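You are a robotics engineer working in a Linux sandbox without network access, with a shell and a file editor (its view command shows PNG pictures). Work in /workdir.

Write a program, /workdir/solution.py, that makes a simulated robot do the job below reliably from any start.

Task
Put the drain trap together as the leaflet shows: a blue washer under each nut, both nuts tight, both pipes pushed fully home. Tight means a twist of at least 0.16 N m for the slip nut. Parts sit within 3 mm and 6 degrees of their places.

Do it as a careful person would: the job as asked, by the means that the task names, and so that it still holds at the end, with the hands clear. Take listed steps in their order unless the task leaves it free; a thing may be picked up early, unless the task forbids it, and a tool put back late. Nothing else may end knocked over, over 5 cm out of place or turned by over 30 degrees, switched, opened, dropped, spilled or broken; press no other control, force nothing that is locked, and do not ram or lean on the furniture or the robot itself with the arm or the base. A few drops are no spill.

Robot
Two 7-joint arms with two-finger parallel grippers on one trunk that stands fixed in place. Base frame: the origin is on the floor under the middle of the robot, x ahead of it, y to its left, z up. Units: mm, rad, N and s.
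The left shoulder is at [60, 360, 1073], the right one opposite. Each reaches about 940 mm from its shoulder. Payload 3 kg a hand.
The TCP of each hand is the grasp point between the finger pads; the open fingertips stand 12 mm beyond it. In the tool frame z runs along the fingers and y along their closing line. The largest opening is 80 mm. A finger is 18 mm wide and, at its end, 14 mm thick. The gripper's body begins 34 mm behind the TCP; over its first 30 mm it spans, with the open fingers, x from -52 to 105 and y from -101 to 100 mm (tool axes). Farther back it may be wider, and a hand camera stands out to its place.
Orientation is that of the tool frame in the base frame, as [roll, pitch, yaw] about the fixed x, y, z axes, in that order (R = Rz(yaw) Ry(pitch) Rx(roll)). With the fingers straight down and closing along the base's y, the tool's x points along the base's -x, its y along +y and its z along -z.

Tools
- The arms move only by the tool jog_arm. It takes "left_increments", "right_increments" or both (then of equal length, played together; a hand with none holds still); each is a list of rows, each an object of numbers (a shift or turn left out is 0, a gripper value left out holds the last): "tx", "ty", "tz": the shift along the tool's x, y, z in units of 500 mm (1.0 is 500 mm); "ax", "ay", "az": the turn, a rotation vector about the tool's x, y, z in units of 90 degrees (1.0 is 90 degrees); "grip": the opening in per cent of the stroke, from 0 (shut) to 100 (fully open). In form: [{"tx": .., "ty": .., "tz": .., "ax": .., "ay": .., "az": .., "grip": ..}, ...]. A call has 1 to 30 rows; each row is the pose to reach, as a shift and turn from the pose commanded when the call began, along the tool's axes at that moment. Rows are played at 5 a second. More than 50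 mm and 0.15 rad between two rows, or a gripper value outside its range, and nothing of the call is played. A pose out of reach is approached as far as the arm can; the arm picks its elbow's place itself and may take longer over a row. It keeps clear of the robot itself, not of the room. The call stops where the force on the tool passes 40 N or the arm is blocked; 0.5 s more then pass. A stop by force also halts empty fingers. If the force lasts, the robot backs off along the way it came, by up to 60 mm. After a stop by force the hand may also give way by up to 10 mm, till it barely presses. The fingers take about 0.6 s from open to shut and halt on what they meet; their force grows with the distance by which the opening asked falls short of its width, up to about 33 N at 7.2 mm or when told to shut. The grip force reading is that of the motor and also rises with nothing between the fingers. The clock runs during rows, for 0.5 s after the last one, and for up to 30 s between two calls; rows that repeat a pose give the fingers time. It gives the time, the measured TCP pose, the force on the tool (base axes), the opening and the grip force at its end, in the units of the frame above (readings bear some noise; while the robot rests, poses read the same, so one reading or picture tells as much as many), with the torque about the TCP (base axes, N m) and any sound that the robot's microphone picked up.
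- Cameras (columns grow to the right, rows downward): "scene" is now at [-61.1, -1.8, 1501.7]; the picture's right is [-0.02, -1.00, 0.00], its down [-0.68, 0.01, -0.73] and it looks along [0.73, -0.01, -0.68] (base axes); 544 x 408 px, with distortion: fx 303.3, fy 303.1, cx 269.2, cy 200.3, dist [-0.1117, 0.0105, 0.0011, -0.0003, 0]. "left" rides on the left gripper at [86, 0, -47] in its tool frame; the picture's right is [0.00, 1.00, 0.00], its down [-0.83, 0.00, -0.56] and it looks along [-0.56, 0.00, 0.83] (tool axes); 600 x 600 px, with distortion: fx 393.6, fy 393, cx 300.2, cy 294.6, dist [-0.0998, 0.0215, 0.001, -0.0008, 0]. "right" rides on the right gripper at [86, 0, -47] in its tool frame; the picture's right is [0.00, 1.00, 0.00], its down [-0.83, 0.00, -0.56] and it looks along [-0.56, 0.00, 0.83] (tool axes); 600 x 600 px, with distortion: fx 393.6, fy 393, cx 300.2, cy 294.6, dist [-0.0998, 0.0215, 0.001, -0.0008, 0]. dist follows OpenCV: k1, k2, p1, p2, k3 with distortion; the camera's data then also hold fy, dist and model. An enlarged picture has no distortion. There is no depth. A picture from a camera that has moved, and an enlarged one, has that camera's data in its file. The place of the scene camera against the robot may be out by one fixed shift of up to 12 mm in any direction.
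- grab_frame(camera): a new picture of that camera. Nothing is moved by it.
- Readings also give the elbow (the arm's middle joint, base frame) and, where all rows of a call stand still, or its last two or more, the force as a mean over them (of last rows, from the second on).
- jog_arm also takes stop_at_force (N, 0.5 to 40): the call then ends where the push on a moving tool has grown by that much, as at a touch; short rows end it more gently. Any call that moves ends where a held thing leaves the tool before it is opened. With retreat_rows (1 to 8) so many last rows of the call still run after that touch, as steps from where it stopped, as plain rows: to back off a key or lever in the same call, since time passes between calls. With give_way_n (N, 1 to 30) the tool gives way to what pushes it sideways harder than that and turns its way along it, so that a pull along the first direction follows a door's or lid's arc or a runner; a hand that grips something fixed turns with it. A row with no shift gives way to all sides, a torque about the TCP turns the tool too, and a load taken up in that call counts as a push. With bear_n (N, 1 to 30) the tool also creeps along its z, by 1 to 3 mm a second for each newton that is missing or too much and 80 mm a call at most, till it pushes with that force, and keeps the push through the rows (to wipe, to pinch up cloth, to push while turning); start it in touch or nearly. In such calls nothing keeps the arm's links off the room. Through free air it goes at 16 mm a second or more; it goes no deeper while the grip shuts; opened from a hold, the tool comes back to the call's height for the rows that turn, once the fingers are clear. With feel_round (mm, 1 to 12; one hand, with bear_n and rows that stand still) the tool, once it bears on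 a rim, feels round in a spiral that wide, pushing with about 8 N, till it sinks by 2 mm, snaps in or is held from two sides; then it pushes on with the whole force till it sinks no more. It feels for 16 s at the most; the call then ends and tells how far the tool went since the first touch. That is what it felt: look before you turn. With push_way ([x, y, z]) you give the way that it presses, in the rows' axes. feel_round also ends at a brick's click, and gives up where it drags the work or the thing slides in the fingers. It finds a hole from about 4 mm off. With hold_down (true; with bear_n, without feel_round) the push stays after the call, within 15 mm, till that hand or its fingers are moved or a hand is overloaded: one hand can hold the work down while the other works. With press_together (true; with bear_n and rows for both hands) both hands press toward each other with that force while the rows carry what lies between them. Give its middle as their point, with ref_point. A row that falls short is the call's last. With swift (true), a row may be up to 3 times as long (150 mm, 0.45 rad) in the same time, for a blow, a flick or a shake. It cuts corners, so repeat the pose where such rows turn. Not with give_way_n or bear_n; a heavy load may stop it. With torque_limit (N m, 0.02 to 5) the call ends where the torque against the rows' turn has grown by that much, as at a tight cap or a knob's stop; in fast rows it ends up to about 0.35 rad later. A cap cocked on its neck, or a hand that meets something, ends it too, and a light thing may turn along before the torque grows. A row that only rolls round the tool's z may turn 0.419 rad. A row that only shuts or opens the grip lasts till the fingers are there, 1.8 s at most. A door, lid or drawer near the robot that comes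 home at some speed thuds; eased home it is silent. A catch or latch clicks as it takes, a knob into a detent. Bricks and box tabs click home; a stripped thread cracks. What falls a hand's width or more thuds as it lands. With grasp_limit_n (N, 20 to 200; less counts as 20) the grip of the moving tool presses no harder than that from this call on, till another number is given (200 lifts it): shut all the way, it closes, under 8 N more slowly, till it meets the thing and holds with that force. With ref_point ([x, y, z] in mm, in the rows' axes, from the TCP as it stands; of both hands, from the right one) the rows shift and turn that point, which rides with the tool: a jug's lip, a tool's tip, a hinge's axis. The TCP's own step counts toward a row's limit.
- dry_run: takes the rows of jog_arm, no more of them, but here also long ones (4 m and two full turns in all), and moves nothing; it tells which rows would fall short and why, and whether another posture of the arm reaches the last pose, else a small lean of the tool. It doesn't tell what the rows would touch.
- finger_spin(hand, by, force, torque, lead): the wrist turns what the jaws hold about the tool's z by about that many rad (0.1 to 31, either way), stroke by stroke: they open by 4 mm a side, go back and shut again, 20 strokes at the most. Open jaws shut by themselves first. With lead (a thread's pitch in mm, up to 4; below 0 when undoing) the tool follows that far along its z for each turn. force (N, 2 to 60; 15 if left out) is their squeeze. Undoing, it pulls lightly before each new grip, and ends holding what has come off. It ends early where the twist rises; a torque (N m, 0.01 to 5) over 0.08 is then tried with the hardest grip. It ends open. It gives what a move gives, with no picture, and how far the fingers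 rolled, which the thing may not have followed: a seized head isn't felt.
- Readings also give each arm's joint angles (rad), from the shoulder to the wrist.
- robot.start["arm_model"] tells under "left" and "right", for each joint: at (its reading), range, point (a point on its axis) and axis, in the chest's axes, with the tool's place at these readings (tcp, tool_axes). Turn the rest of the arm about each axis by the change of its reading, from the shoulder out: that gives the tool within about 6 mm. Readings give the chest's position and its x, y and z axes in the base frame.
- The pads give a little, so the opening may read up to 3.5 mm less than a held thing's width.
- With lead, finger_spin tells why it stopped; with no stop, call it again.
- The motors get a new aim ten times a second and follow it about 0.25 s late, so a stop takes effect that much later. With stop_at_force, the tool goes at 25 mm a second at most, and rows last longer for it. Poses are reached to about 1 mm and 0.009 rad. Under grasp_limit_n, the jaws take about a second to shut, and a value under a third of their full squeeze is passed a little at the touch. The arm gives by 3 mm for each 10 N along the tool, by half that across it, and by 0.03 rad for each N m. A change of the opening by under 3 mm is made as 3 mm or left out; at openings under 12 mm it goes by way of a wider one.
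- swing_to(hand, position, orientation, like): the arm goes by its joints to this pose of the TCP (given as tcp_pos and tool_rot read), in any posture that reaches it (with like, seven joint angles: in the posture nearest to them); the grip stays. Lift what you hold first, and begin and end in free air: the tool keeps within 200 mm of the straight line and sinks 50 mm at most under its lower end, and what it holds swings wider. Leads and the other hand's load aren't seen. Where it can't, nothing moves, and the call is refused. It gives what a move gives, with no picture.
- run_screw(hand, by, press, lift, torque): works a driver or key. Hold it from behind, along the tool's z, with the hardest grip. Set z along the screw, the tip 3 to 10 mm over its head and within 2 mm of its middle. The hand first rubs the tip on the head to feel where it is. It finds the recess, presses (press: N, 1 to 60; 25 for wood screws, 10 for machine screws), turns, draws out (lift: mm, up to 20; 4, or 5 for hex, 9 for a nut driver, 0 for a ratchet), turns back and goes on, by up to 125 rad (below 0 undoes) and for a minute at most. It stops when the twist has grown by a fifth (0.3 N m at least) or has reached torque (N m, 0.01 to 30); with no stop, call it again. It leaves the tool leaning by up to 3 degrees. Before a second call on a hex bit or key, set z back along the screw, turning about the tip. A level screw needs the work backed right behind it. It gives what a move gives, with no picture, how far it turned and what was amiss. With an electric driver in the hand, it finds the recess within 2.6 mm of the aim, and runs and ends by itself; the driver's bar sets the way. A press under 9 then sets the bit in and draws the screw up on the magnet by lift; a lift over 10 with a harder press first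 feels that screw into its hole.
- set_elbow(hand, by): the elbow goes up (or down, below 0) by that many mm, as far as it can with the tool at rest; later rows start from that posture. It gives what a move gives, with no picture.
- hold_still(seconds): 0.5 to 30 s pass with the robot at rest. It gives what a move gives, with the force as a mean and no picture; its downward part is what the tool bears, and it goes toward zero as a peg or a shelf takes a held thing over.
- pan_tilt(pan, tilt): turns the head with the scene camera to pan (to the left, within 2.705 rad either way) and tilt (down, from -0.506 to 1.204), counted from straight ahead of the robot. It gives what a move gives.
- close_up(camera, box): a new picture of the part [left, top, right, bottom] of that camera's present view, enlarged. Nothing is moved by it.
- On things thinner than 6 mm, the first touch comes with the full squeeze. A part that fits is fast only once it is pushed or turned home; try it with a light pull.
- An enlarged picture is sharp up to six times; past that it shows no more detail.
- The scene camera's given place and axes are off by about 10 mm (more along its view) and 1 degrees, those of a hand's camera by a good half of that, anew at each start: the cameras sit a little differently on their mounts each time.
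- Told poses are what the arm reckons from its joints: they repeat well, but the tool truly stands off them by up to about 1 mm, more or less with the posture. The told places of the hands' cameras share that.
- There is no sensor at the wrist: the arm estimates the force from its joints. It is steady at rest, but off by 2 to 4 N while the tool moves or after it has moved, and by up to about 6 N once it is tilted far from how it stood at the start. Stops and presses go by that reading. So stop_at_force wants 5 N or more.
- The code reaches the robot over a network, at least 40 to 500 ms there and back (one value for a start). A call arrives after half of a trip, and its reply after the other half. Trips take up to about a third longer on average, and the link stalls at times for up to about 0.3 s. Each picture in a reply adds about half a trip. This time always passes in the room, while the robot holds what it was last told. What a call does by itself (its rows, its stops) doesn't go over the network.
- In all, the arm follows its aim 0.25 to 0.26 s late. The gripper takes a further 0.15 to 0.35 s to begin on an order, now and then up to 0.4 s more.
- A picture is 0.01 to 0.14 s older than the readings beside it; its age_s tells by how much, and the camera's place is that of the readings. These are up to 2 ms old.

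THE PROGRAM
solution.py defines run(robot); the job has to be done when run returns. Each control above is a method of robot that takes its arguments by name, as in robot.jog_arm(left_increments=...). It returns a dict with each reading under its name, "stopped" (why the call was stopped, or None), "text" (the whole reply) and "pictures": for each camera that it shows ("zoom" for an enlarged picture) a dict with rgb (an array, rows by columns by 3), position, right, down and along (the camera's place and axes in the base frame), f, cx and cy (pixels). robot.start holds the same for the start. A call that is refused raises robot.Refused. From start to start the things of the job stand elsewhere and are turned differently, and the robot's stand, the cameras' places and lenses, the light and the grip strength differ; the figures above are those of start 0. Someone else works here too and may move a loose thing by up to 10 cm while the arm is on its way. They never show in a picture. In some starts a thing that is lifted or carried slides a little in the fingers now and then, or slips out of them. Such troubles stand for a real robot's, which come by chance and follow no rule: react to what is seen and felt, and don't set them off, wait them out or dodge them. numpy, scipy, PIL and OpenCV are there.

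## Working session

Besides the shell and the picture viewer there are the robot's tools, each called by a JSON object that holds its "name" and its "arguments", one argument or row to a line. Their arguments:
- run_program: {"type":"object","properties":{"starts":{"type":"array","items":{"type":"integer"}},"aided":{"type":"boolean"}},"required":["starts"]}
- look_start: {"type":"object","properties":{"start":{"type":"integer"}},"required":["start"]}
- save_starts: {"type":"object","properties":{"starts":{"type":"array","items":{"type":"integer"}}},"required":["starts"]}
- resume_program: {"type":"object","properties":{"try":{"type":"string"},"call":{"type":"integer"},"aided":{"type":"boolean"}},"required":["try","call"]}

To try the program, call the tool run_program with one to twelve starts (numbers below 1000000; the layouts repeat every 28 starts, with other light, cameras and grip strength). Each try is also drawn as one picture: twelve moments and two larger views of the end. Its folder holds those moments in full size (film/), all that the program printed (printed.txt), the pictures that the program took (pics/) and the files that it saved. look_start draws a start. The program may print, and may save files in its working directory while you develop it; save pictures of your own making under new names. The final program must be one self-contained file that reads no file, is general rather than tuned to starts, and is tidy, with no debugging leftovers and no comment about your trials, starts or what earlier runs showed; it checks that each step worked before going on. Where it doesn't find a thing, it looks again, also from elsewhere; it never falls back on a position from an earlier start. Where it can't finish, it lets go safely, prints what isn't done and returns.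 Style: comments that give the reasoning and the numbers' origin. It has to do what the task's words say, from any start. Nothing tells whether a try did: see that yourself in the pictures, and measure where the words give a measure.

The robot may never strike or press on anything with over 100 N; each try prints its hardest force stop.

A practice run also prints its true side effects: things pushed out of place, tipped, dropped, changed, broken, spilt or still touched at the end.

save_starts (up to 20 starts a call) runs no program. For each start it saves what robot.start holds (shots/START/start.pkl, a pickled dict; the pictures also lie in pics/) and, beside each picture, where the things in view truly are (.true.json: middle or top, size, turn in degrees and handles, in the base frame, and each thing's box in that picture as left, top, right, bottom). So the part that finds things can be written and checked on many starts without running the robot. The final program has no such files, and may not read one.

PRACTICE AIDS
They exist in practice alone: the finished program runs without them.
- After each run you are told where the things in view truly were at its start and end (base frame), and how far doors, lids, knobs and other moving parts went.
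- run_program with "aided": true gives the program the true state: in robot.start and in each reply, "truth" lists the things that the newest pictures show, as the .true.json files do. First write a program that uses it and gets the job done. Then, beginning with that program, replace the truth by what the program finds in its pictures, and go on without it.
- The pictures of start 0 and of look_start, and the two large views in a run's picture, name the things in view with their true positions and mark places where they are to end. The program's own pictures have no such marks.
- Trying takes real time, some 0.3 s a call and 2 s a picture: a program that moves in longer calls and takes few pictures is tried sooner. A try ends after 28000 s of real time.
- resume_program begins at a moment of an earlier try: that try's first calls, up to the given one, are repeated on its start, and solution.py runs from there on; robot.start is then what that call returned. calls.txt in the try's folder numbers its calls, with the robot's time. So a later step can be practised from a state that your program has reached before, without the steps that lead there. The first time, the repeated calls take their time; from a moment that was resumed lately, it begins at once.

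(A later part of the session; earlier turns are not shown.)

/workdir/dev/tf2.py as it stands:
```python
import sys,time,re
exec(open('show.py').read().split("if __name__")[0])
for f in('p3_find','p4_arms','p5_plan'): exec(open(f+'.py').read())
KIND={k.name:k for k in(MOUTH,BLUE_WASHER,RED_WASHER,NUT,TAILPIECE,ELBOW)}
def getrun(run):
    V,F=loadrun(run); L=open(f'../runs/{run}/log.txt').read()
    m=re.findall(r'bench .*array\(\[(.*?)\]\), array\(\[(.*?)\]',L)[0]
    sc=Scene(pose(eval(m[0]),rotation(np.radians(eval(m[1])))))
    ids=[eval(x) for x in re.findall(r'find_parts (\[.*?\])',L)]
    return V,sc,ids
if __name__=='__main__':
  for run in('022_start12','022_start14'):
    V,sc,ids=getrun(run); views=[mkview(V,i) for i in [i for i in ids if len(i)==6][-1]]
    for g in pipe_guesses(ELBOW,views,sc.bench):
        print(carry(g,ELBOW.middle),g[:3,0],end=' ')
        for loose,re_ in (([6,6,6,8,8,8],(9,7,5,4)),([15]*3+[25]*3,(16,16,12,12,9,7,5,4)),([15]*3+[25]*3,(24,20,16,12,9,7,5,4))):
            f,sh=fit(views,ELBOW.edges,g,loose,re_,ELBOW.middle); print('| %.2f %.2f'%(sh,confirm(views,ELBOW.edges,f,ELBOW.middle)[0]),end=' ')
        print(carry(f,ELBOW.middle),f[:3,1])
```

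```bash
cd /workdir/dev; sed -n 321,620p p6_job.py
```

```text
            tool = shifted(tool, -carry(tool, body)[:, 2].min() * Z)
            tools.append(scene.free_place(carry(tool, body)) @ tool)
        tool = next((tool for tool in tools if self.can_reach(arm, over(tool), tool)), tools[0])
        self.travel(arm, over(tool))
        arm.feel(shifted(tool, -2 * Z), TOUCH)
        self.release()

    def let_go(self):
        """Whatever went wrong, end with both hands empty and off the work."""
        if self.load and self.load.held and self.lift():
            self.put_back()
        self.load = None
        for arm in self.arms:
            if arm.aim[2, 3] < self.scene.bench[2, 3] + 300:
                arm.grip(min(arm.opening + 10, STROKE))
                self.rise(arm)

    def lower(self, which):
        """Bring the load over its mouth, line the two up in the same pictures, and lower it until it stops."""
        load, kind, arm, scene = self.load, self.load.kind, self.load.arm, self.scene

        def tool(height):
            return shifted(scene.seat(kind, which), height * Z) @ spin @ load.hold

        def height(points):
            return (carry(arm.tool, points)[..., 2] - scene.seat(kind, which)[2, 3]).min()

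        for _, spin in goals(scene, arm, kind, which, load.hold, 4):
            if self.can_reach(arm, arm.drawn_in(tool(ENTRY[kind] + 40)), tool(0)):
                break
        else:
            raise Trouble(f"the {kind.name} can't be fitted the way it is held")
        self.travel(arm, arm.drawn_in(tool(ENTRY[kind] + 40)))
        doubts = 0
        for then in (20, 4):
            view, base = self.look_at_load(), scene.base(kind, which)
            if view.shows(view.project(carry(base[-1].frame, base[-1].kind.skin[-12:]))).mean() > 0.5:
                seen = self.measure([view], base, 5, 2) if kind is RED_WASHER else self.look_at_mouth(view, which)
                doubts += not seen
            if doubts == 2:
                raise Trouble(f"the {which} mouth does not look as it should")
            arm.move(arm.drawn_in(tool(ENTRY[kind] + then)), step=10)
        start = ENTRY[kind] + 2
        for nudge in [0 * X] + list(1.2 * spokes(5)[[0, 2, 4, 1, 3]]):
            self.look_at_load()
            arm.move(shifted(tool(start), nudge), step=5)
            arm.feel(shifted(tool(-18), nudge), PUSH if kind in PIPES.values() else TOUCH, 2)
            left = height(inverse(load.hold)[:3, 3])
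            if kind in (BLUE_WASHER, RED_WASHER):  # the fingertips stop on the rim, and it drops the rest of the way
                left = min(left, height(finger_points(arm.opening)) - ENTRY[kind])
            if left < 2.4 + (NUT_SEATS - NUT_RESTS) * (kind is NUT):
                return
            # A nut is barely lifted, in case it has caught its thread after all.
            start = min(start, left + 2) if kind is NUT else ENTRY[kind] + 5
            arm.move(shifted(arm.aim, Z * (start - height(inverse(load.hold)[:3, 3]))), step=8)
        raise Trouble(f"the {kind.name} does not go down at the {which} mouth")

    # Parts behind the bend, where no hand can get at them

    def when_due(self, ring):
        """The scene around a ring when its turn comes: the red washer's comes when both pipes are in."""
        scene = copy.copy(self.scene)
        scene.loose = [part for part in scene.loose if part is not ring]
        if ring.kind is RED_WASHER:
            scene.loose, scene.stacks = [], {which: scene.stacks[which] + [Part(kind, scene.seat(kind, which))]
                                             for which, kind in PIPES.items()}
        elif self.load:  # a borrowed pipe goes back to its place
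            scene.loose.append(Part(self.load.kind, self.load.home))
        return scene

    def reachable(self, ring, which, spare, shift=0):
        """Whether a hand will get at a ring, so shifted, with some mm to spare."""
        level(ring)
        scene, there = self.when_due(ring), Part(ring.kind, shifted(ring.frame, shift))
        plan = any_grasps if ring.fallen else grasps
        return any(scene.room(grasp.arm, [grasp.tool, over(grasp.tool)], grasp.opening, scene.under(there)).min() > spare
                   for grasp in plan(scene, self.arms, [there], which))

    def plan_rake(self, ring, which):
        """The shortest clear pull after which the ring can be grasped, and the tool's pose for it."""
        load, skin = self.load, carry(ring.frame, ring.kind.skin)
        shifts = grid([0, -25, -60], load.arm.side * np.arange(0, 250, 30), [0]) @ self.scene.bench[:3, :3].T
        for shift in sorted(shifts, key=np.linalg.norm)[1:]:
            pull = shift + 15 * unit(shift)  # the ring trails the pipe
            if (self.scene.distance(skin + np.linspace(0.1, 1, 15)[:, None, None] * pull, [ring]).min() > 3
                    and self.reachable(ring, which, AMPLE, shift)):
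                tool = rake_pose(self.scene, load.arm, load.kind, load.hold, ring, pull)
                if tool is not None and load.arm.can_follow(over(tool, 25), tool, shifted(tool, pull)):
                    return tool, pull
        return None, None

    def rake(self, ring, which):
        """Draw a ring into reach with the pipe that is in the hand."""
        load, arm = self.load, self.load.arm
        for _ in range(3):
            tool, shift = (None, None) if self.reachable(ring, which, AMPLE - 2) else self.plan_rake(ring, which)
            if tool is None:
                return
            pipe = shifted(tool @ inverse(load.hold), -ring.middle)
            self.travel(arm, shifted(tool, 25 * Z))
            self.measure([self.look_at_load()], [ring], 6, 0)
            tool = shifted(pipe, ring.middle) @ load.hold
            arm.move(shifted(tool, 10 * Z), step=8)
            arm.feel(shifted(tool, -Z), TOUCH, 2)
            start = arm.aim
            arm.feel(shifted(start, shift), PUSH, 5)
            along = np.linspace(0, 1.1, 80)[:, None] * (arm.aim - start)[:3, 3]
            arm.move(shifted(arm.aim, 30 * Z), step=10)
            view = self.look_at_load()
            shifts = (along[:, None] + span(9, 1.5)[:, None] * np.cross(Z, unit(shift))).reshape(-1, 3)
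            before, ring.frame = ring.frame, search(view, ring.kind.edges, [ring.frame], shifts, 3.0)
            if not self.measure([view], [ring], 3, 0):
                ring.frame = before

    # The steps

    def fit(self, kind, which):
        scene = self.scene
        parts = [part for part in scene.loose if part.kind is kind]
        if not parts:
            raise Trouble(f"no {kind.name} was found")
        parts = [part for part in parts if scene.base(kind, which)[-1].distance(part.middle) < 25] or parts
        part = next((part for part in parts if self.seated(part, which)), None)
        if part is None:
            if kind not in PIPES.values() and not any(self.reachable(part, which, 0) for part in parts):
                self.fetch(parts[0], which)
            self.take(parts, which)
            for ring in list(scene.loose):
                if kind in PIPES.values() and ring.kind is RED_WASHER:
                    self.rake(ring, "high")
            part = self.insert(which)
        if kind in (BLUE_WASHER, NUT):
            part.frame = shifted(scene.seat(kind, which), Z * (NUT_SEATS - NUT_RESTS) * (kind is NUT))
        scene.loose.remove(part)
        scene.stacks[which].append(part)

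    def unfit(self, which):
        """Count the last part at a mouth as loose again."""
        self.scene.loose.append(self.scene.stacks[which].pop())
        self.todo.insert(0, ("fit", self.scene.loose[-1].kind, which))

    def insert(self, which):
        part, kind, arm = self.load.part, self.load.kind, self.load.arm
        self.lower(which)
        self.release()
        if not (self.look_at_elbow(arm, part) if kind is ELBOW else self.measure([arm.look()], [part], 3, 4)):
            raise Trouble(f"the {kind.name} did not stay at the {which} mouth")
        if not self.seated(part, which):
            raise Askew(f"the {kind.name} does not sit right at the {which} mouth")
        return part

    def fetch(self, ring, which):
        """Borrow the pipe on the ring's side of the bend to rake it out."""
        scene = self.scene
        side = "high" if carry(inverse(scene.bench), ring.middle)[1] > MOUTH_SPACING / 4 else "low"
        fitted = scene.stacks[side][-1].kind is PIPES[side]
        if fitted:  # it has to come out again for that
            self.unfit(side)
        pipes = [part for part in scene.loose if part.kind is PIPES[side]]
        if pipes:
            self.take(pipes, side)
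            self.rake(ring, which)
            if fitted:
                self.insert(side)
                raise Askew(f"the {ring.kind.name} had to be fetched with the {PIPES[side].name}")
            self.put_back()

    def tighten(self, kind, which):
        """Screw the nut down stroke by stroke, until two fresh grips in a row stall at the twist."""
        scene, nut, travel = self.scene, self.scene.stacks[which][-1], NUT_SEATS - NUT_RESTS

        def tool(spin, height):
            return scene.seat(kind, which) @ pose(height * Z, about(Z, first - spin)) @ hold

        def arc(start, end, pace):
            return [tool(*at) for at in np.linspace(start, end, int(abs(end[0] - start[0]) / pace) + 2)[1:]]

        for _, arm, hold, first, most in strokes(scene, self.arms, which)[:25]:
            if self.can_reach(arm, over(tool(0, travel)), *arc((0, travel), (most, 0), 20)):
                break
        else:
            raise Trouble(f"no hand can turn the nut at the {which} mouth")
        height = (nut.frame - scene.seat(kind, which))[2, 3]
        self.travel(arm, over(tool(0, height)), kind.width + PLAY)
        for then in (20, 12):
            if not self.look_at_mouth(arm.look(), which):
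                self.unfit(which)
                raise Trouble(f"the nut is not seen on the {which} mouth")
            arm.move(over(tool(0, height), then), step=10)
        arm.feel(tool(0, height), TOUCH, 5)
        fall, spin, stalls = travel / (360 * NUT_TURNS), 0, 0
        left = height / fall
        while stalls < 2 and left > -540:
            # The twist rises within the thread's last 15 degrees; from there on it goes slowly, not to overshoot.
            sweep, pace = (min(most, left - 20), 7.5) if left > 35 else (min(most, 50), 2)
            back = arc((spin, height), (0, height - 0.5), 20)  # that half millimetre presses it onto the thread
            arm.play(arm.rows([arm.aim] + back, kind.width + PLAY) + arm.rows(back[-1:]) + arm.rows(back[-1:], 0),
                     swift=True)
            if abs(arm.opening - kind.width) > 4:
                raise Trouble(f"the fingers did not close on the nut at the {which} mouth")
            turn = arc((0, height - 0.5), (sweep, max(left - sweep, 0) * fall - 0.5), pace)
            stopped = arm.play(arm.rows(turn), torque_limit=TWIST)
            spin = gap(arm.tool, back[-1])[1]
            stalls = stalls + 1 if stopped and spin < 15 else 0  # the bend's play and the pads' give make up 8
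            left -= spin
            height = max(left, 0) * fall
            nut.frame = shifted(scene.seat(kind, which), height * Z)
        arm.grip(kind.width + PLAY)
        self.rise(arm)
        self.measure([arm.look()], [nut], 2, 3)
        height = (nut.frame - scene.seat(kind, which))[2, 3]
        nut.frame = shifted(scene.seat(kind, which), Z * np.clip(height, 0, travel) * (height > 2.5))
        if stalls < 2 or height > 2.5:
            raise Trouble(f"the nut at the {which} mouth is not down and tight")

    def align(self, kind, which):
        """See that the outlet points straight away from the bend, and turn the elbow if it doesn't."""
        scene, elbow = self.scene, self.scene.stacks[which][-1]
        opening = kind.width + 3 * PLAY
        ways = [(cost + costs(scene, arm, [elbow.frame @ hold], opening, [elbow])[0], arm, hold)
                for arm in self.arms for hold, cost in holds(kind)]
        cost, arm, hold = min(ways, key=first_item)
        if cost == np.inf:
            raise Trouble("no hand can turn the elbow")
        self.travel(arm, over(elbow.frame @ hold), opening)
        for _ in range(4):
            if not self.look_at_elbow(arm, elbow):
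                raise Trouble("the elbow is not seen in its mouth")
            swing = self.swing(elbow)
            if abs(swing) < 1.2:  # the outlet's end is then within 2 mm of its place
                return
            arm.move(over(elbow.frame @ hold, 30), step=10)
            arm.feel(elbow.frame @ hold, TOUCH, 5)
            arm.grip(kind.width - 4)
            elbow.frame = turned(elbow.frame, about(Z, -swing), scene.seat(kind, which)[:3, 3])
            arm.move(elbow.frame @ hold, step=3)
            arm.grip(opening)
            self.rise(arm)
        raise Trouble("the elbow does not stay in line")

    def attempt(self):
        """Do the next step. After a trouble the hands let go and all loose parts are looked for anew."""
        lost = False
        while self.failures[self.todo[0]] < ATTEMPTS:
            action, kind, which = step = self.todo[0]
            try:
                if lost:
                    self.let_go()
                    self.survey()
                getattr(self, action)(kind, which)
                return self.todo.remove(step)
            except Exception as trouble:  # also a call that is refused, or a fit that breaks down
                print(trouble)
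                self.failures[step] += 1
                lost = not isinstance(trouble, Askew)
        raise Trouble(f"{ATTEMPTS} attempts failed")

    def run(self):
        try:
            self.survey(self.first_look())
            while self.todo:
                self.attempt()
        except Exception as trouble:
            print(f"Giving up: {trouble}")
        try:
            if self.scene:
                self.let_go()
                for arm in self.arms:
                    self.park(arm)
        except (Trouble, self.robot.Refused) as trouble:
            print(f"The hands may not be clear: {trouble}")
        for action, kind, which in self.todo:
            print(f"Not done: {action} the {kind.name} at the {which} mouth")
        if not self.todo:
            print("The trap is together.")


def run(robot):
    Job(robot).run()
```

```bash
cd /workdir/dev; cat lg.sh; cat x_cock.py; cat show.py | head -50; cat dbg.py
```

```text
#!/bin/sh
# lg.sh run from to : compact log
awk "/$2/,/$3/" /workdir/runs/$1/log.txt | sed -e 's/ T \[[^]]*\]//' -e 's/_attempt2\///; s/attempt\///' -e "s/{'stop_at_force': \([0-9.]*\)}/s\1/" -e 's/stopped in row //' -e 's/  */ /g' | cut -c1-${4:-170}
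# practice only: let rings fall just over the mouth
_feel=Arm.feel; _X={}
_init=Job.__init__
def _xinit(self,robot):
    _init(self,robot); _X['job']=self; self.todo=self.todo[:6]; _X['left']=collections.Counter()
    _X['rng']=np.random.default_rng(int(robot.start['pictures']['left']['rgb'].astype(int).sum()))
Job.__init__=_xinit
def _xfeel(arm,tool,force,step=3.0):
    J=_X['job']; L=J.load; rng=_X['rng']
    if traceback.extract_stack()[-2].name=='lower' and _X['left'][J.todo[0]]<(2 if L.kind is NUT else J.todo[0][2]=='high'):
        _X['left'][J.todo[0]]+=1; a=arm.aim; L.follow()
        off=np.r_[rng.normal(0,2.5,2),rng.uniform(8,25)]; tilt=rng.uniform(0,18)
        arm.move(shifted(a,off),turned(shifted(a,off),about(a[:3,1],-tilt),L.part.middle+off)); note('DROP',L.kind.name,off,tilt)
        arm.grip(L.kind.width+8); J.robot.hold_still(seconds=1)
        raise Trouble('(let fall: '+L.kind.name+')')
    return _feel(arm,tool,force,step)
Arm.feel=_xfeel
# show.py run cols size items... ; item = fit index, or vN for a whole view
import sys
for f in('p1_core','p2_parts','util'): exec(open('/workdir/dev/'+f+'.py').read())
def loadrun(run):
    return pickle.load(open(glob.glob(f'/workdir/runs/{run}/dbg.pkl')[0],'rb'))
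def mkview(V,i):
    h,p,tool,o,mount,n=V[i]; p=dict(p,rgb=cv2.imdecode(p['jpg'],1)[...,::-1]); v=View(p,tool@mount); hide_fingers(v,tool,o); v.tool=tool; v.id=i; return v
if __name__=='__main__':
    V,F=loadrun(sys.argv[1]); size=int(sys.argv[3]); ims=[]
    for it in sys.argv[4:]:
        if '_start' in it: V,F=loadrun(it); continue
        if it[0]=='v': im=overlay(mkview(V,int(it[1:])),[],size,crop=False); txt=it
        else:
            vi,fr,e,sh,what=F[int(it)]; im=overlay(mkview(V,vi),[(fr,lambda eye:e.astype(float))],size,1.4); txt=f'{it} {what[-22:]} {sh:.2f}'
        cv2.putText(im,txt,(4,14),0,.45,(0,255,255),1); ims.append(im)
    sheet(ims,int(sys.argv[2]))


# ======================= development only =======================
import pickle, time, traceback, builtins
np.set_printoptions(precision=2, suppress=True, linewidth=220)
_D = dict(n=0, views=[], fits=[], t0=time.time(), truth={})
def note(*a):
    with open('log.txt', 'a') as f: builtins.print(*a, file=f)
def print(*a):
    note('PRINT', *a); builtins.print(*[str(x)[:110] for x in a])
    import sys
    if sys.exc_info()[0] and not isinstance(sys.exc_info()[1], Trouble): note(traceback.format_exc()); builtins.print('BUG', traceback.format_exc()[-200:])
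_call = Arm.call
def _logged(self, control, **k):
    try: r = _call(self, control, **k)
    except Exception as e:
        note('REFUSED', control, e); raise
    _D['n'] += 1; h = self.hand; L = self.readings
    if control != 'grab_frame':
        extra = [l[:200] for l in r['text'].split('\n') if not l.startswith(('time', 'left_', 'right_', 'chest', 'head', 'left joints', 'right joints', 'stopped'))]
        who = '/'.join(f.name for f in traceback.extract_stack()[-6:-1] if f.name not in ('play', 'run', '<module>', 'go', '_run'))
        note(' ', _D['n'], L['time'], who, h[0], {a: b for a, b in k.items() if 'incr' not in a} or '', L[h + '_tcp_pos'], 'y%.1f t%.1f' % (self.yaw(self.tool), angle(self.tool[:3, 2], -Z)), 'F', L[h + '_wrist_force'], 'T', L[h + '_wrist_torque'], 'E', L[h + '_elbow'], 'o', L[h + '_opening'], L[h + '_gripper_force'], ('STOP ' + r['stopped'][:120]) if r.get('stopped') else '', extra or '')
    for t in [t for t in r.get('truth') or [] if 'tilt' in t]:
        key = (t['name'], tuple(t['centre']), t['tilt'], t['yaw'] if 'elbow' in t['name'] else 0)
        if key not in _D['truth']:
            _D['truth'][key] = 1; note('      TRUE', t['name'], t['centre'], 'yaw', t['yaw'], 'tilt', t['tilt'], t['foot_top_z'])
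    return r
Arm.call = _logged
_can = Arm.can_follow
def _can_follow(self, *c):
    ok = _can(self, *c)
    if not ok: note('   cannot follow', self.hand, c[-1][:3, 3], 'y%.0f t%.0f' % (self.yaw(c[-1]), angle(c[-1][:3, 2], -Z)), 'slack %.0f' % self.slack(c[-1]), _D.get('dry', '')[:300])
    return ok
Arm.can_follow = _can_follow
_view = Arm.view
def _kept(self, picture, tool, opening):
    v = _view(self, picture, tool, opening); v.id = len(_D['views'])
    p = {k: x for k, x in picture.items() if k != 'rgb'}; p['jpg'] = cv2.imencode('.jpg', picture['rgb'][..., ::-1], [1, 97, cv2.IMWRITE_JPEG_SAMPLING_FACTOR, cv2.IMWRITE_JPEG_SAMPLING_FACTOR_444])[1]
    _D['views'].append((self.hand, p, tool, opening, self.mount, _D['n'])); return v
Arm.view = _kept
_fit = fit
def fit(views, model, frame, loose, *a, **k):
    out = _fit(views, model, frame, loose, *a, **k)
    names = [f.name for f in traceback.extract_stack()]
    if hasattr(views[0], 'id') and not any(n.startswith('find_') and n != 'find_in_hand' for n in names) and not ('find_in_hand' in names and _D['fits'][-1][0] == views[-1].id and _D['fits'][-1][3] >= out[1]):
        v = views[-1]; e = model(carry(inverse(out[0]), v.eye)); i = len(_D['fits'])
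        _D['fits'].append((v.id, out[0], e.astype('f4'), out[1], _D.get('what')))
        note('    fit', i, 'view', v.id, _D.get('what'), out[0][:3, 3], 'd', out[0][:3, 3] - _D['before'][:3, 3], 'axis', np.degrees(out[0][:2, 2]), 'yaw %.1f' % np.degrees(np.arctan2(out[0][1, 0], out[0][0, 0])), 'share %.2f' % out[1])
    return out
_outline = outline
def outline(parts, others):
    _D['what'] = '+'.join(p.kind.name.replace(' ', '_') for p in parts); _D['before'] = parts[0].frame; return _outline(parts, others)
_find_parts, _find_bench, _find_mount = find_parts, find_bench, find_mount
def find_parts(views, *a):
    t = time.time(); out = _find_parts(views, *a); note('find_parts', [v.id for v in views], '%.0fs' % (time.time() - t))
    for k, f in out: note('    ', k.name, carry(f, k.middle), f[:3, 2])
    return out
def find_bench(views):
    out = _find_bench(views); note('bench', [v.id for v in views], None if out is None else (out[:3, 3], np.degrees(rotation_vector(out)))); return out
def find_mount(p, told, o):
    out = _find_mount(p, told, o); note('mount', out[0][:3, 3] - told[:3, 3], np.degrees(rotation_vector(inverse(told) @ out[0])), '%.2f' % out[1]); return out
_seated = Job.seated
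def _seated2(self, part, which):
    ok = _seated(self, part, which); off = inverse(self.scene.seat(part.kind, which)) @ part.frame
    if np.linalg.norm(off[:3, 3]) < 40: note('SEAT', ok, part.kind.name, which, off[:3, 3], 'tilt %.1f' % angle(off[:3, 2], Z))
    return ok
Job.seated = _seated2
_attempt = Job.attempt
def _attempt2(self):
    step = self.todo[0]
    note('STEP', _D['n'], step[0], step[1].name, step[2], 'real %.0f' % (time.time() - _D['t0']))
    sc = self.scene
    _D.setdefault('states', {})[_D['n']] = dict(bench=sc.bench, loose=[(p.kind.name, p.frame) for p in sc.loose], stacks={w: [(p.kind.name, p.frame) for p in s] for w, s in sc.stacks.items()},
        todo=[(a, k.name, w) for a, k, w in self.todo], arms=[{k: v for k, v in a.__dict__.items() if k not in ('robot', 'readings')} for a in self.arms])
    pickle.dump(_D['states'], open('states.pkl', 'wb'))
    return _attempt(self)
Job.attempt = _attempt2
_run = run
class _Robot:
    def __init__(s, r): s._r = r
    def __getattr__(s, n): return getattr(s._r, n)
    def dry_run(s, **k):
        _D['n'] += 1
        try: r = s._r.dry_run(**k)
        except Exception as e: _D['dry'] = 'refused ' + str(e); raise
        _D['dry'] = r['text']; return r
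def run(robot):
    try: _run(_Robot(robot))
    except Exception: note(traceback.format_exc()); builtins.print('CRASH', traceback.format_exc()[-300:])
    finally:
        note('END real %.0f cpu %.0f' % (time.time() - _D['t0'], time.process_time()))
        pickle.dump((_D['views'], _D['fits']), open('dbg.pkl', 'wb'))
```

```bash
cd /workdir/runs; wc -l 029_start38/printed.txt; cut -c1-170 029_start38/printed.txt | grep -n -v "^ " | head -60; ls 029_start38
```

```text
14 029_start38/printed.txt
1:the right hand did not get through: stopped in row 5 (right hand): the held thing left the tool; the commanded
2:the left hand did not get through: stopped in row 9 (left hand): the held thing left the tool; the commanded p
3:(let fall: blue washer)
4:the fingers did not close on the blue washer
5:the blue washer is no longer where it was seen
6:no blue washer was found
7:the blue washer is no longer where it was seen
8:the blue washer is no longer where it was seen
9:Giving up: 7 attempts failed
10:Not done: fit the blue washer at the high mouth
11:Not done: fit the slip nut at the low mouth
12:Not done: tighten the slip nut at the low mouth
13:Not done: fit the slip nut at the high mouth
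14:Not done: tighten the slip nut at the high mouth
calls.txt
dbg.pkl
film
film.png
log.txt
pics
printed.txt
solution.py
states.pkl
```

```bash
cd /workdir/dev; ./lg.sh 029_start38 DROP END 190 | grep -v "travel/move\|park" | head -90
```

```text
DROP blue washer [ 2.6 -2.82 21.39] 9.643520775032272
 95 172.3 insert/lower/_xfeel/grip l [792.3, 58.4, 944.0] y-20.0 t19.1 F [0.2, -0.3, -0.2] E [322.2, 276.8, 1249.1] o 54.1 0.1 
 TRUE slip washer [799.0, 58.0, 909.0] yaw -145.0 tilt 163 [896.0, 922.0]
PRINT (let fall: blue washer)
 96 174.8 let_go/grip l [792.3, 58.4, 944.0] y-20.0 t19.1 F [0.2, -0.3, -0.1] E [322.2, 276.8, 1249.1] o 64.2 0.0 
 97 176.4 let_go/rise/move l [792.9, 58.8, 994.7] y-20.0 t19.1 F [0.9, -2.9, 0.0] E [311.9, 280.1, 1264.9] o 64.2 0.0 
find_parts [34, 35, 36, 37] 17s
 blue washer [799.37 57.97 908.71] [-0.26 0.11 0.96]
 slip nut [584.15 129.01 763.43] [-0.51 0. 0.86]
 slip nut [ 678.19 -195.33 767.67] [0.01 0. 1. ]
SEAT False blue washer high [2.64 7. 2. ] tilt 16.1
 fit 26 view 38 blue_washer [800.55 57.28 904.48] d [ 0.16 -0.25 -0.38] axis [-15.6 6.4] yaw 0.8 share 0.87
 110 205.5 fit/take/pick/move l [796.2, 59.5, 937.5] y-20.1 t22.0 F [0.8, -2.2, 0.9] E [318.0, 266.0, 1250.0] o 61.9 0.1 
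 fit 27 view 39 blue_washer [800.46 57.3 904.5 ] d [-0.09 0.02 0.02] axis [-15.57 6.4 ] yaw 0.8 share 0.89
SEAT False blue washer high [2.88 7.07 1.64] tilt 17.1
 112 207.2 take/pick/_xfeel/feel l s7.0 [796.5, 59.5, 920.8] y-20.1 t22.0 F [0.7, -2.9, 0.8] E [322.1, 264.9, 1243.2] o 61.9 0.0 
 113 208.6 fit/take/pick/grip l [796.4, 59.5, 921.0] y-20.1 t22.0 F [1.4, -1.0, 0.8] E [322.1, 264.9, 1243.2] o 31.9 0.0 
 TRUE slip washer [793.0, -30.0, 877.0] yaw -107.0 tilt 0 [873.0, 881.0]
 TRUE slip washer [792.0, 58.0, 913.0] yaw 97.0 tilt 67 [886.0, 939.0]
PRINT the fingers did not close on the blue washer
 114 209.6 let_go/grip l [796.4, 59.5, 921.0] y-20.1 t22.0 F [1.2, -1.3, 0.3] E [322.1, 264.9, 1243.2] o 42.0 0.1 
 TRUE slip washer [792.0, -30.0, 877.0] yaw -107.0 tilt 0 [873.0, 882.0]
 TRUE slip washer [791.0, 56.0, 912.0] yaw 87.0 tilt 54 [887.0, 936.0]
 115 211.2 let_go/rise/move l [796.7, 59.4, 970.9] y-20.1 t22.0 F [-0.2, -2.2, 0.9] E [311.2, 269.0, 1261.0] o 42.0 0.1 
 TRUE slip washer [792.0, -31.0, 877.0] yaw -107.0 tilt 0 [873.0, 881.0]
 TRUE slip washer [791.0, 56.0, 912.0] yaw 88.0 tilt 56 [887.0, 937.0]
find_parts [40, 41, 42, 43] 4s
 slip nut [583.89 129.02 763.39] [-0.51 -0.01 0.86]
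 slip nut [ 678.19 -195.56 768.67] [0. 0.01 1. ]
find_parts [40, 41, 42, 43, 44, 45] 19s
 slip nut [583.73 129.22 763.56] [-0.51 -0.01 0.86]
 slip nut [ 678.3 -195.2 767.96] [-0.01 0.01 1. ]
find_parts [40, 41, 42, 43, 44, 45, 46, 47] 37s
 slip nut [584.21 128.54 764.05] [-0.51 -0.02 0.86]
 slip nut [ 678.27 -195.1 767.98] [-0. 0.01 1. ]
 blue washer [791.59 76.44 895.75] [0.32 0.34 0.89]
SEAT False blue washer high [-14.91 -3.04 -10.66] tilt 27.7
 fit 28 view 48 blue_washer [796.53 81.16 894.69] d [6.2 6.08 2.48] axis [18.14 22.05] yaw -2.6 share 0.13
PRINT the blue washer is no longer where it was seen
 139 292.1 let_go/grip l [791.0, 92.6, 951.3] y13.2 t17.6 F [-1.1, -1.5, 0.9] E [357.2, 315.0, 1202.0] o 72.0 0.0 
 140 293.6 let_go/rise/move l [788.0, 106.1, 997.9] y13.2 t17.7 F [1.5, -3.1, 0.1] E [347.9, 322.2, 1223.2] o 72.0 0.1 
find_parts [49, 50, 51, 52] 7s
 slip nut [583.84 129.24 763.43] [-0.51 0. 0.86]
 slip nut [ 678.07 -194.96 768.05] [ 0.01 -0. 1. ]
find_parts [49, 50, 51, 52, 53, 54] 7s
 slip nut [583.82 129.4 763.52] [-0.51 -0. 0.86]
 slip nut [ 678.18 -194.95 767.92] [0. 0.01 1. ]
find_parts [49, 50, 51, 52, 53, 54, 55, 56] 36s
 slip nut [583.79 129.27 763.72] [-0.51 -0. 0.86]
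 slip nut [ 678.08 -194.96 768.12] [0. 0.01 1. ]
find_parts [49, 50, 51, 52, 53, 54, 55, 56, 57, 58] 17s
 slip nut [583.79 129.27 763.72] [-0.51 -0. 0.86]
 slip nut [ 678.11 -195.08 767.98] [0. 0. 1.]
find_parts [49, 50, 51, 52, 53, 54, 55, 56, 57, 58, 59, 60] 16s
 slip nut [583.78 129.26 763.61] [-0.51 -0. 0.86]
 slip nut [ 678.11 -195.12 767.96] [-0. 0. 1.]
PRINT no blue washer was found
find_parts [61, 62, 63, 64] 4s
 slip nut [583.84 129.36 763.25] [-0.51 -0. 0.86]
 slip nut [ 678.04 -194.94 767.52] [ 0. -0.01 1. ]
find_parts [61, 62, 63, 64, 65, 66] 20s
 slip nut [583.83 129.24 763.2 ] [-0.51 -0. 0.86]
 slip nut [ 678.1 -195.2 767.92] [-0. 0.01 1. ]
find_parts [61, 62, 63, 64, 65, 66, 67, 68] 14s
 slip nut [583.81 129.11 763.49] [-0.51 -0. 0.86]
 slip nut [ 678.06 -195.08 768.14] [0. 0.01 1. ]
 blue washer [791.56 74.04 897.65] [0.32 0.34 0.88]
SEAT False blue washer high [-12.5 -3.08 -8.75] tilt 28.0
 fit 29 view 69 blue_washer [790.19 65.42 896.59] d [-0.09 -7.25 2.47] axis [16.19 23.97] yaw -1.7 share 0.15
PRINT the blue washer is no longer where it was seen
 192 479.5 let_go/grip l [790.0, 86.3, 955.7] y22.5 t15.8 F [-0.1, -2.9, 0.4] E [332.9, 208.0, 1167.0] o 72.0 0.1 
 193 481.1 let_go/rise/move l [786.5, 95.5, 1003.4] y22.5 t15.8 F [-1.1, -1.5, -0.3] E [329.1, 214.0, 1186.0] o 72.0 0.1 
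find_parts [70, 71, 72, 73] 6s
 slip nut [583.98 129.03 763.52] [-0.51 0. 0.86]
 slip nut [ 678.34 -195.09 767.73] [ 0. -0. 1.]
find_parts [70, 71, 72, 73, 74, 75] 12s
 slip nut [583.86 129.21 763.51] [-0.51 -0. 0.86]
 slip nut [ 678.22 -195.22 767.52] [-0. 0.01 1. ]
find_parts [70, 71, 72, 73, 74, 75, 76, 77] 33s
 slip nut [583.88 129.17 763.69] [-0.51 0. 0.86]
 slip nut [ 678.17 -194.93 767.8 ] [-0. 0.01 1. ]
 blue washer [791.87 69.04 902.4 ] [0.33 0.35 0.88]
SEAT False blue washer high [-7.49 -2.81 -3.98] tilt 28.4
 fit 30 view 78 blue_washer [791.65 62.22 899. ] d [ 1.09 -5.44 0.12] axis [16.74 23.4 ] yaw -2.0 share 0.17
PRINT the blue washer is no longer where it was seen
PRINT Giving up: 7 attempts failed
 218 567.9 let_go/grip l [791.0, 81.8, 960.1] y22.6 t16.1 F [-0.8, -1.7, 0.9] E [336.1, 206.6, 1156.9] o 72.0 0.0 
 219 569.5 let_go/rise/move l [786.6, 91.2, 1008.6] y22.6 t16.1 F [-0.2, -1.4, 0.9] E [332.9, 214.0, 1177.1] o 72.0 0.0 
PRINT Not done: fit the blue washer at the high mouth
PRINT Not done: fit the slip nut at the low mouth
```

```bash
cd /workdir/dev; ./lg.sh 029_start53 DROP END 190 | grep -v "travel/move\|park" | head -50; python3 show.py 029_start38 3 400 27 v39 v40 v42 v44 v48
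```

```text
DROP blue washer [-1.25 -4.41 15.06] 12.386623899142068
 54 99.2 insert/lower/_xfeel/grip l [789.8, 56.1, 936.7] y-20.5 t16.6 F [-0.2, -0.7, -0.2] E [327.9, 280.8, 1242.0] o 54.5 0.0 
 TRUE slip washer [794.0, 54.0, 909.0] yaw -78.0 tilt 17 [897.0, 920.0]
PRINT (let fall: blue washer)
 55 102.2 let_go/grip l [789.8, 56.1, 936.7] y-20.5 t16.6 F [-0.3, -0.7, -0.1] E [327.9, 280.8, 1242.0] o 64.4 0.0 
 56 103.8 let_go/rise/move l [789.6, 56.5, 986.1] y-20.5 t16.6 F [1.5, -0.9, 1.6] E [318.1, 284.0, 1257.9] o 64.4 0.1 
find_parts [21, 22, 23, 24] 13s
 blue washer [793. 53.61 909.37] [-0. 0.28 0.96]
 slip nut [ 724.85 -189.78 768.12] [-0. -0.01 1. ]
 slip nut [636.65 36.52 767.99] [ 0. -0.01 1. ]
SEAT False blue washer high [ 7.19 -0.54 2.88] tilt 16.5
 fit 18 view 25 blue_washer [793.76 51.81 904.45] d [ 0.73 -0.67 -1.08] axis [ 0.07 16.81] yaw -1.5 share 0.84
 69 137.3 fit/take/pick/move l [794.9, 56.8, 938.1] y-71.0 t31.4 F [0.0, -1.3, 1.2] E [349.9, 325.9, 1219.1] o 61.9 0.0 
 fit 19 view 26 blue_washer [793.81 52.09 904.68] d [0.05 0.28 0.23] axis [ 0.09 16.83] yaw -1.5 share 0.92
SEAT False blue washer high [7.58 0.25 2.03] tilt 17.1
 71 139.3 take/pick/_xfeel/feel l s7.0 [793.8, 56.4, 922.2] y-70.9 t31.9 F [0.9, 0.1, 0.9] E [353.1, 326.9, 1213.1] o 61.9 0.2 
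 72 140.7 fit/take/pick/grip l [793.2, 57.0, 923.0] y-70.9 t31.8 F [1.3, -0.1, 1.1] E [353.2, 327.1, 1214.0] o 32.0 0.1 
 TRUE slip washer [792.0, -29.0, 877.0] yaw -94.0 tilt 1 [873.0, 882.0]
 TRUE slip washer [790.0, 61.0, 913.0] yaw -89.0 tilt 113 [890.0, 936.0]
 TRUE flanged tailpiece [851.0, 239.0, 812.0] yaw -35.0 tilt 0 [758.0, 866.0]
 TRUE outlet elbow [812.0, -185.0, 815.0] yaw -90.0 tilt 4 [753.0, 876.0]
 TRUE flange washer [598.0, 161.0, 764.0] yaw -55.0 tilt 0 [758.0, 771.0]
 TRUE slip nut [635.0, 37.0, 768.0] yaw 59.0 tilt 0 [758.0, 777.0]
 TRUE slip nut [724.0, -190.0, 768.0] yaw -4.0 tilt 0 [758.0, 777.0]
 TRUE trap bend [791.0, 15.0, 832.0] yaw -90.0 tilt 1 [758.0, 907.0]
 TRUE trap board [741.0, 15.0, 789.0] yaw -90.0 tilt 0 [740.0, 838.0]
PRINT the fingers did not close on the blue washer
 73 141.8 let_go/grip l [793.3, 57.3, 922.7] y-71.0 t31.8 F [1.1, 0.0, 2.4] E [353.2, 327.1, 1214.0] o 41.9 0.3 
 TRUE slip washer [792.0, -28.0, 878.0] yaw -94.0 tilt 1 [873.0, 882.0]
 TRUE slip washer [788.0, 62.0, 912.0] yaw -89.0 tilt 126 [891.0, 933.0]
 TRUE trap bend [791.0, 16.0, 832.0] yaw -90.0 tilt 1 [757.0, 907.0]
 74 143.4 let_go/rise/move l [798.3, 58.5, 971.8] y-70.9 t31.8 F [0.9, -0.4, 1.5] E [346.0, 327.1, 1228.2] o 41.9 0.1 
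 TRUE slip washer [791.0, -30.0, 877.0] yaw -94.0 tilt 0 [873.0, 881.0]
 TRUE slip washer [787.0, 60.0, 913.0] yaw -90.0 tilt 119 [890.0, 935.0]
 TRUE trap bend [790.0, 15.0, 832.0] yaw -90.0 tilt 0 [758.0, 906.0]
find_parts [27, 28, 29, 30] 17s
 slip nut [ 723.78 -189.66 767.82] [-0.01 -0.01 1. ]
 slip nut [634.2 36.58 767.91] [ 0.01 -0.01 1. ]
find_parts [27, 28, 29, 30, 31, 32] 21s
 slip nut [ 723.76 -189.55 768.11] [-0.01 -0. 1. ]
 slip nut [634.42 36.7 768.09] [ 0.01 -0.01 1. ]
 blue washer [792.86 62.44 908.02] [ 0.48 -0.16 0.86]
SEAT False blue washer high [-3.41 -2.61 1.91] tilt 30.4
 fit 20 view 33 blue_washer [793.51 55.92 906.37] d [ 2.58 -7.15 1.8 ] axis [27.3 -4.52] yaw -1.2 share 0.24
PRINT the blue washer is no longer where it was seen
 92 193.7 let_go/grip l [798.0, 62.0, 967.5] y-22.6 t5.2 F [1.0, 0.2, 1.1] E [354.3, 283.0, 1193.2] o 72.0 0.0 
 93 195.4 let_go/rise/move l [798.5, 64.4, 1017.1] y-22.7 t5.2 F [1.1, -0.8, 0.3] E [349.9, 277.1, 1198.1] o 72.0 0.0 
find_parts [34, 35, 36, 37] 5s
 slip nut [ 723.69 -189.48 768.64] [-0. -0.02 1. ]
 slip nut [634.35 36.22 768.58] [ 0.01 -0. 1. ]
```

View /workdir/pics/m.png

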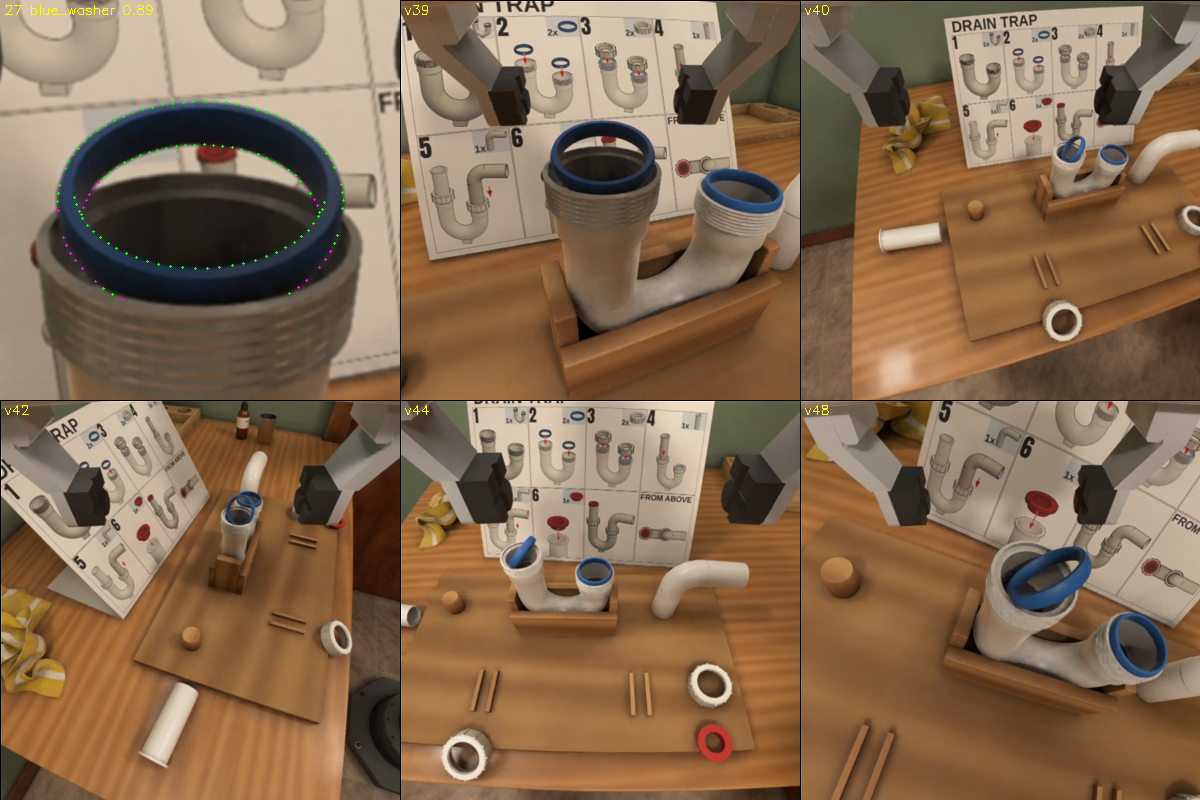

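```bash
cd /workdir/dev; grep -n "DROP\|PRINT\|TRUE slip nut" ../runs/029_start39/log.txt | cut -c1-150 | tail -32; grep -n "find_parts" ../runs/029_start39/log.txt | cut -c1-120 | tail -14
```

```text
324:      TRUE slip nut [794.0, -30.0, 875.0] yaw 90.0 tilt 1 [865.0, 885.0]
326:      TRUE slip nut [794.0, -29.0, 875.0] yaw 90.0 tilt 0 [865.0, 885.0]
329:      TRUE slip nut [793.0, -29.0, 875.0] yaw 65.0 tilt 1 [865.0, 885.0]
332:      TRUE slip nut [793.0, -29.0, 875.0] yaw 64.0 tilt 0 [865.0, 885.0]
334:      TRUE slip nut [793.0, -30.0, 875.0] yaw 65.0 tilt 0 [865.0, 885.0]
349:      TRUE slip nut [684.0, -208.0, 818.0] yaw 156.0 tilt 0 [808.0, 827.0]
353:      TRUE slip nut [793.0, 60.0, 960.0] yaw 176.0 tilt 0 [950.0, 970.0]
357:      TRUE slip nut [794.0, 60.0, 941.0] yaw 176.0 tilt 0 [931.0, 951.0]
358:      TRUE slip nut [793.0, 60.0, 941.0] yaw 176.0 tilt 0 [931.0, 951.0]
362:      TRUE slip nut [793.0, 61.0, 925.0] yaw 176.0 tilt 0 [915.0, 935.0]
365:      TRUE slip nut [793.0, 61.0, 923.0] yaw 176.0 tilt 0 [913.0, 933.0]
367:      TRUE slip nut [793.0, 64.0, 940.0] yaw 176.0 tilt 1 [929.0, 951.0]
368:DROP slip nut [ 0.06  2.74 17.  ] 1.5102431037614117
370:      TRUE slip nut [793.0, 67.0, 906.0] yaw 178.0 tilt 36 [880.0, 932.0]
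371:PRINT (let fall: slip nut)
390:      TRUE slip nut [794.0, 68.0, 956.0] yaw 178.0 tilt 36 [930.0, 981.0]
394:      TRUE slip nut [793.0, 60.0, 962.0] yaw -111.0 tilt 0 [952.0, 971.0]
398:      TRUE slip nut [794.0, 61.0, 941.0] yaw -110.0 tilt 0 [931.0, 951.0]
402:      TRUE slip nut [793.0, 60.0, 925.0] yaw -111.0 tilt 0 [915.0, 935.0]
405:      TRUE slip nut [794.0, 60.0, 923.0] yaw -111.0 tilt 0 [913.0, 933.0]
407:      TRUE slip nut [789.0, 59.0, 937.0] yaw -110.0 tilt 17 [918.0, 955.0]
408:DROP slip nut [-4.57 -1.74 14.1 ] 17.582180250110685
410:      TRUE slip nut [793.0, 60.0, 934.0] yaw -124.0 tilt 75 [897.0, 971.0]
411:PRINT (let fall: slip nut)
434:PRINT no slip nut was found
462:PRINT the slip nut is no longer where it was seen
482:PRINT the slip nut is no longer where it was seen
501:PRINT the slip nut is no longer where it was seen
514:PRINT the slip nut is no longer where it was seen
515:PRINT Giving up: 7 attempts failed
519:PRINT Not done: fit the slip nut at the high mouth
520:PRINT Not done: tighten the slip nut at the high mouth
423:find_parts [72, 73, 74, 75, 76, 77] 7s
427:find_parts [72, 73, 74, 75, 76, 77, 78, 79] 6s
430:find_parts [72, 73, 74, 75, 76, 77, 78, 79, 80, 81] 6s
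433:find_parts [72, 73, 74, 75, 76, 77, 78, 79, 80, 81, 82, 83] 6s
439:find_parts [84, 85, 86, 87] 4s
444:find_parts [84, 85, 86, 87, 88, 89] 4s
448:find_parts [84, 85, 86, 87, 88, 89, 90, 91] 10s
451:find_parts [84, 85, 86, 87, 88, 89, 90, 91, 92, 93] 8s
454:find_parts [84, 85, 86, 87, 88, 89, 90, 91, 92, 93, 94, 95] 7s
470:find_parts [98, 99, 100, 101] 3s
476:find_parts [98, 99, 100, 101, 102, 103] 3s
490:find_parts [105, 106, 107, 108] 1s
496:find_parts [105, 106, 107, 108, 109, 110] 3s
508:find_parts [112, 113, 114, 115] 2s
```

```bash
cd /workdir/dev; grep -n "DROP\|PRINT\|TRUE slip nut" ../runs/029_start30/log.txt | cut -c1-150 | tail -32; cat tf4.py; grep -n -B12 "slid to the fing" ../runs/029_start35/log.txt | sed -e 's/ T \[[^]]*\]//' | cut -c1-200
```

```text
338:      TRUE slip nut [794.0, 20.0, 879.0] yaw -80.0 tilt 1 [869.0, 889.0]
342:      TRUE slip nut [793.0, 20.0, 879.0] yaw -80.0 tilt 0 [870.0, 889.0]
344:      TRUE slip nut [794.0, 20.0, 879.0] yaw -139.0 tilt 0 [869.0, 889.0]
346:      TRUE slip nut [794.0, 21.0, 879.0] yaw -140.0 tilt 0 [869.0, 889.0]
350:      TRUE slip nut [794.0, 20.0, 878.0] yaw 100.0 tilt 0 [868.0, 888.0]
354:      TRUE slip nut [794.0, 20.0, 878.0] yaw 100.0 tilt 1 [868.0, 888.0]
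357:      TRUE slip nut [793.0, 21.0, 878.0] yaw 40.0 tilt 0 [868.0, 888.0]
360:      TRUE slip nut [794.0, 21.0, 878.0] yaw -20.0 tilt 1 [868.0, 888.0]
363:      TRUE slip nut [793.0, 20.0, 878.0] yaw -20.0 tilt 0 [868.0, 887.0]
366:      TRUE slip nut [794.0, 20.0, 877.0] yaw -80.0 tilt 0 [867.0, 887.0]
368:      TRUE slip nut [793.0, 20.0, 877.0] yaw -80.0 tilt 0 [867.0, 887.0]
370:      TRUE slip nut [869.0, 56.0, 777.0] yaw -83.0 tilt 161 [754.0, 799.0]
372:      TRUE slip nut [794.0, 21.0, 877.0] yaw -140.0 tilt 1 [867.0, 887.0]
374:      TRUE slip nut [794.0, 20.0, 876.0] yaw 160.0 tilt 1 [866.0, 887.0]
376:      TRUE slip nut [793.0, 21.0, 876.0] yaw 158.0 tilt 0 [867.0, 886.0]
378:      TRUE slip nut [793.0, 20.0, 876.0] yaw 98.0 tilt 0 [866.0, 886.0]
380:      TRUE slip nut [794.0, 21.0, 876.0] yaw 98.0 tilt 0 [866.0, 886.0]
383:      TRUE slip nut [794.0, 21.0, 876.0] yaw 38.0 tilt 1 [866.0, 886.0]
386:      TRUE slip nut [794.0, 20.0, 875.0] yaw -22.0 tilt 0 [865.0, 885.0]
389:      TRUE slip nut [793.0, 20.0, 875.0] yaw -22.0 tilt 0 [866.0, 885.0]
398:      TRUE slip nut [793.0, 21.0, 875.0] yaw -81.0 tilt 0 [865.0, 885.0]
401:      TRUE slip nut [792.0, 20.0, 875.0] yaw -82.0 tilt 0 [865.0, 885.0]
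406:PRINT no grasp reaches the slip nut
415:PRINT no grasp reaches the slip nut
422:PRINT no grasp reaches the slip nut
429:PRINT no grasp reaches the slip nut
436:PRINT no grasp reaches the slip nut
443:PRINT no grasp reaches the slip nut
450:PRINT no grasp reaches the slip nut
451:PRINT Giving up: 7 attempts failed
454:PRINT Not done: fit the slip nut at the high mouth
455:PRINT Not done: tighten the slip nut at the high mouth
exec(open('tf2.py').read().split("if __name__=='__main__':\n  for")[0])
def state(run,n=None):
    S=pickle.load(open(f'../runs/{run}/states.pkl','rb')); st=S[max(k for k in S if n is None or k<=n)]
    sc=Scene(st['bench']); sc.stacks={w:[Part(KIND[k],f) for k,f in s] for w,s in st['stacks'].items()}
    return sc,[KIND[k] for a,k,w in st['todo'] if a=='fit']
def show(parts): return ' '.join(k.name[:3]+str(carry(f,k.middle).round().astype(int).tolist())+('' if f[2,2]>.99 else 't%.0f'%angle(f[:3,2],Z)) for k,f in parts)
if __name__=='__main__':
  for a in sys.argv[1:]:
    run,k=a.split(':'); V,sc,ids=getrun(run); I=[i for i in ids if len(i)==4 or i[0]==2 and len(i)==6][int(k)]
    wanted=[BLUE_WASHER]*2+[NUT]*2+[TAILPIECE,ELBOW,RED_WASHER]
    if I[0]>2 and os.path.exists(f'../runs/{run}/states.pkl'): sc,wanted=state(run,V[I[0]][5])
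    t=time.time(); P=find_parts([mkview(V,i) for i in I],sc,wanted); print(a,len(P),len(wanted),'%.0fs'%(time.time()-t),show(P),flush=True)
119-      TRUE slip washer [797.0, 109.0, 961.0] yaw -132.0 tilt 12 [953.0, 970.0]
120-    fit 22 view 27 blue_washer [794.81 111.25 954.32] d [-2.42  0.68  1.33] axis [-5.39 -5.15] yaw 0.1 share 0.12
121-    fit 23 view 27 blue_washer [808.84 108.46 955.12] d [11.6  -2.11  2.13] axis [-27.36   6.24] yaw 0.9 share 0.24
122-    fit 24 view 27 blue_washer [799.7  109.18 956.42] d [ 2.46 -1.4   3.43] axis [-8.89  8.53] yaw -0.9 share 0.99
123-    fit 25 view 27 blue_washer [799.63 109.2  956.46] d [ 2.4  -1.38  3.46] axis [-8.86  8.47] yaw -0.4 share 1.00
124-  75 162.3 take/put_back/travel/move l  [793.8, 102.8, 965.8] y0.7 t8.7 F [0.5, 1.0, 1.0] E [326.0, 235.8, 1215.9] o 44.3 26.1  
125-      TRUE slip washer [795.0, 103.0, 958.0] yaw -121.0 tilt 7 [950.0, 965.0]
126-  76 167.0 take/put_back/_xfeel/feel l {'stop_at_force': 7.0} [794.3, 108.7, 921.7] y0.7 t8.5 F [0.9, 1.0, 2.8] E [329.9, 235.9, 1208.0] o 44.3 25.7 STOP stopped in row 19 (left hand): the force o
127-      TRUE slip washer [796.0, 109.0, 913.0] yaw -121.0 tilt 7 [906.0, 921.0]
128-  77 168.6 take/put_back/release/grip l  [794.1, 108.8, 921.2] y0.7 t8.5 F [1.3, 0.6, 1.3] E [329.9, 235.9, 1208.0] o 78.3 0.1  
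129-      TRUE slip washer [796.0, 109.0, 908.0] yaw -121.0 tilt 8 [900.0, 916.0]
130-  78 170.6 put_back/release/rise/move l  [794.6, 103.0, 970.7] y0.7 t8.5 F [0.0, 1.2, -0.9] E [325.8, 237.0, 1217.9] o 78.3 0.1  
131:PRINT the blue washer has slid to the fingertips
```

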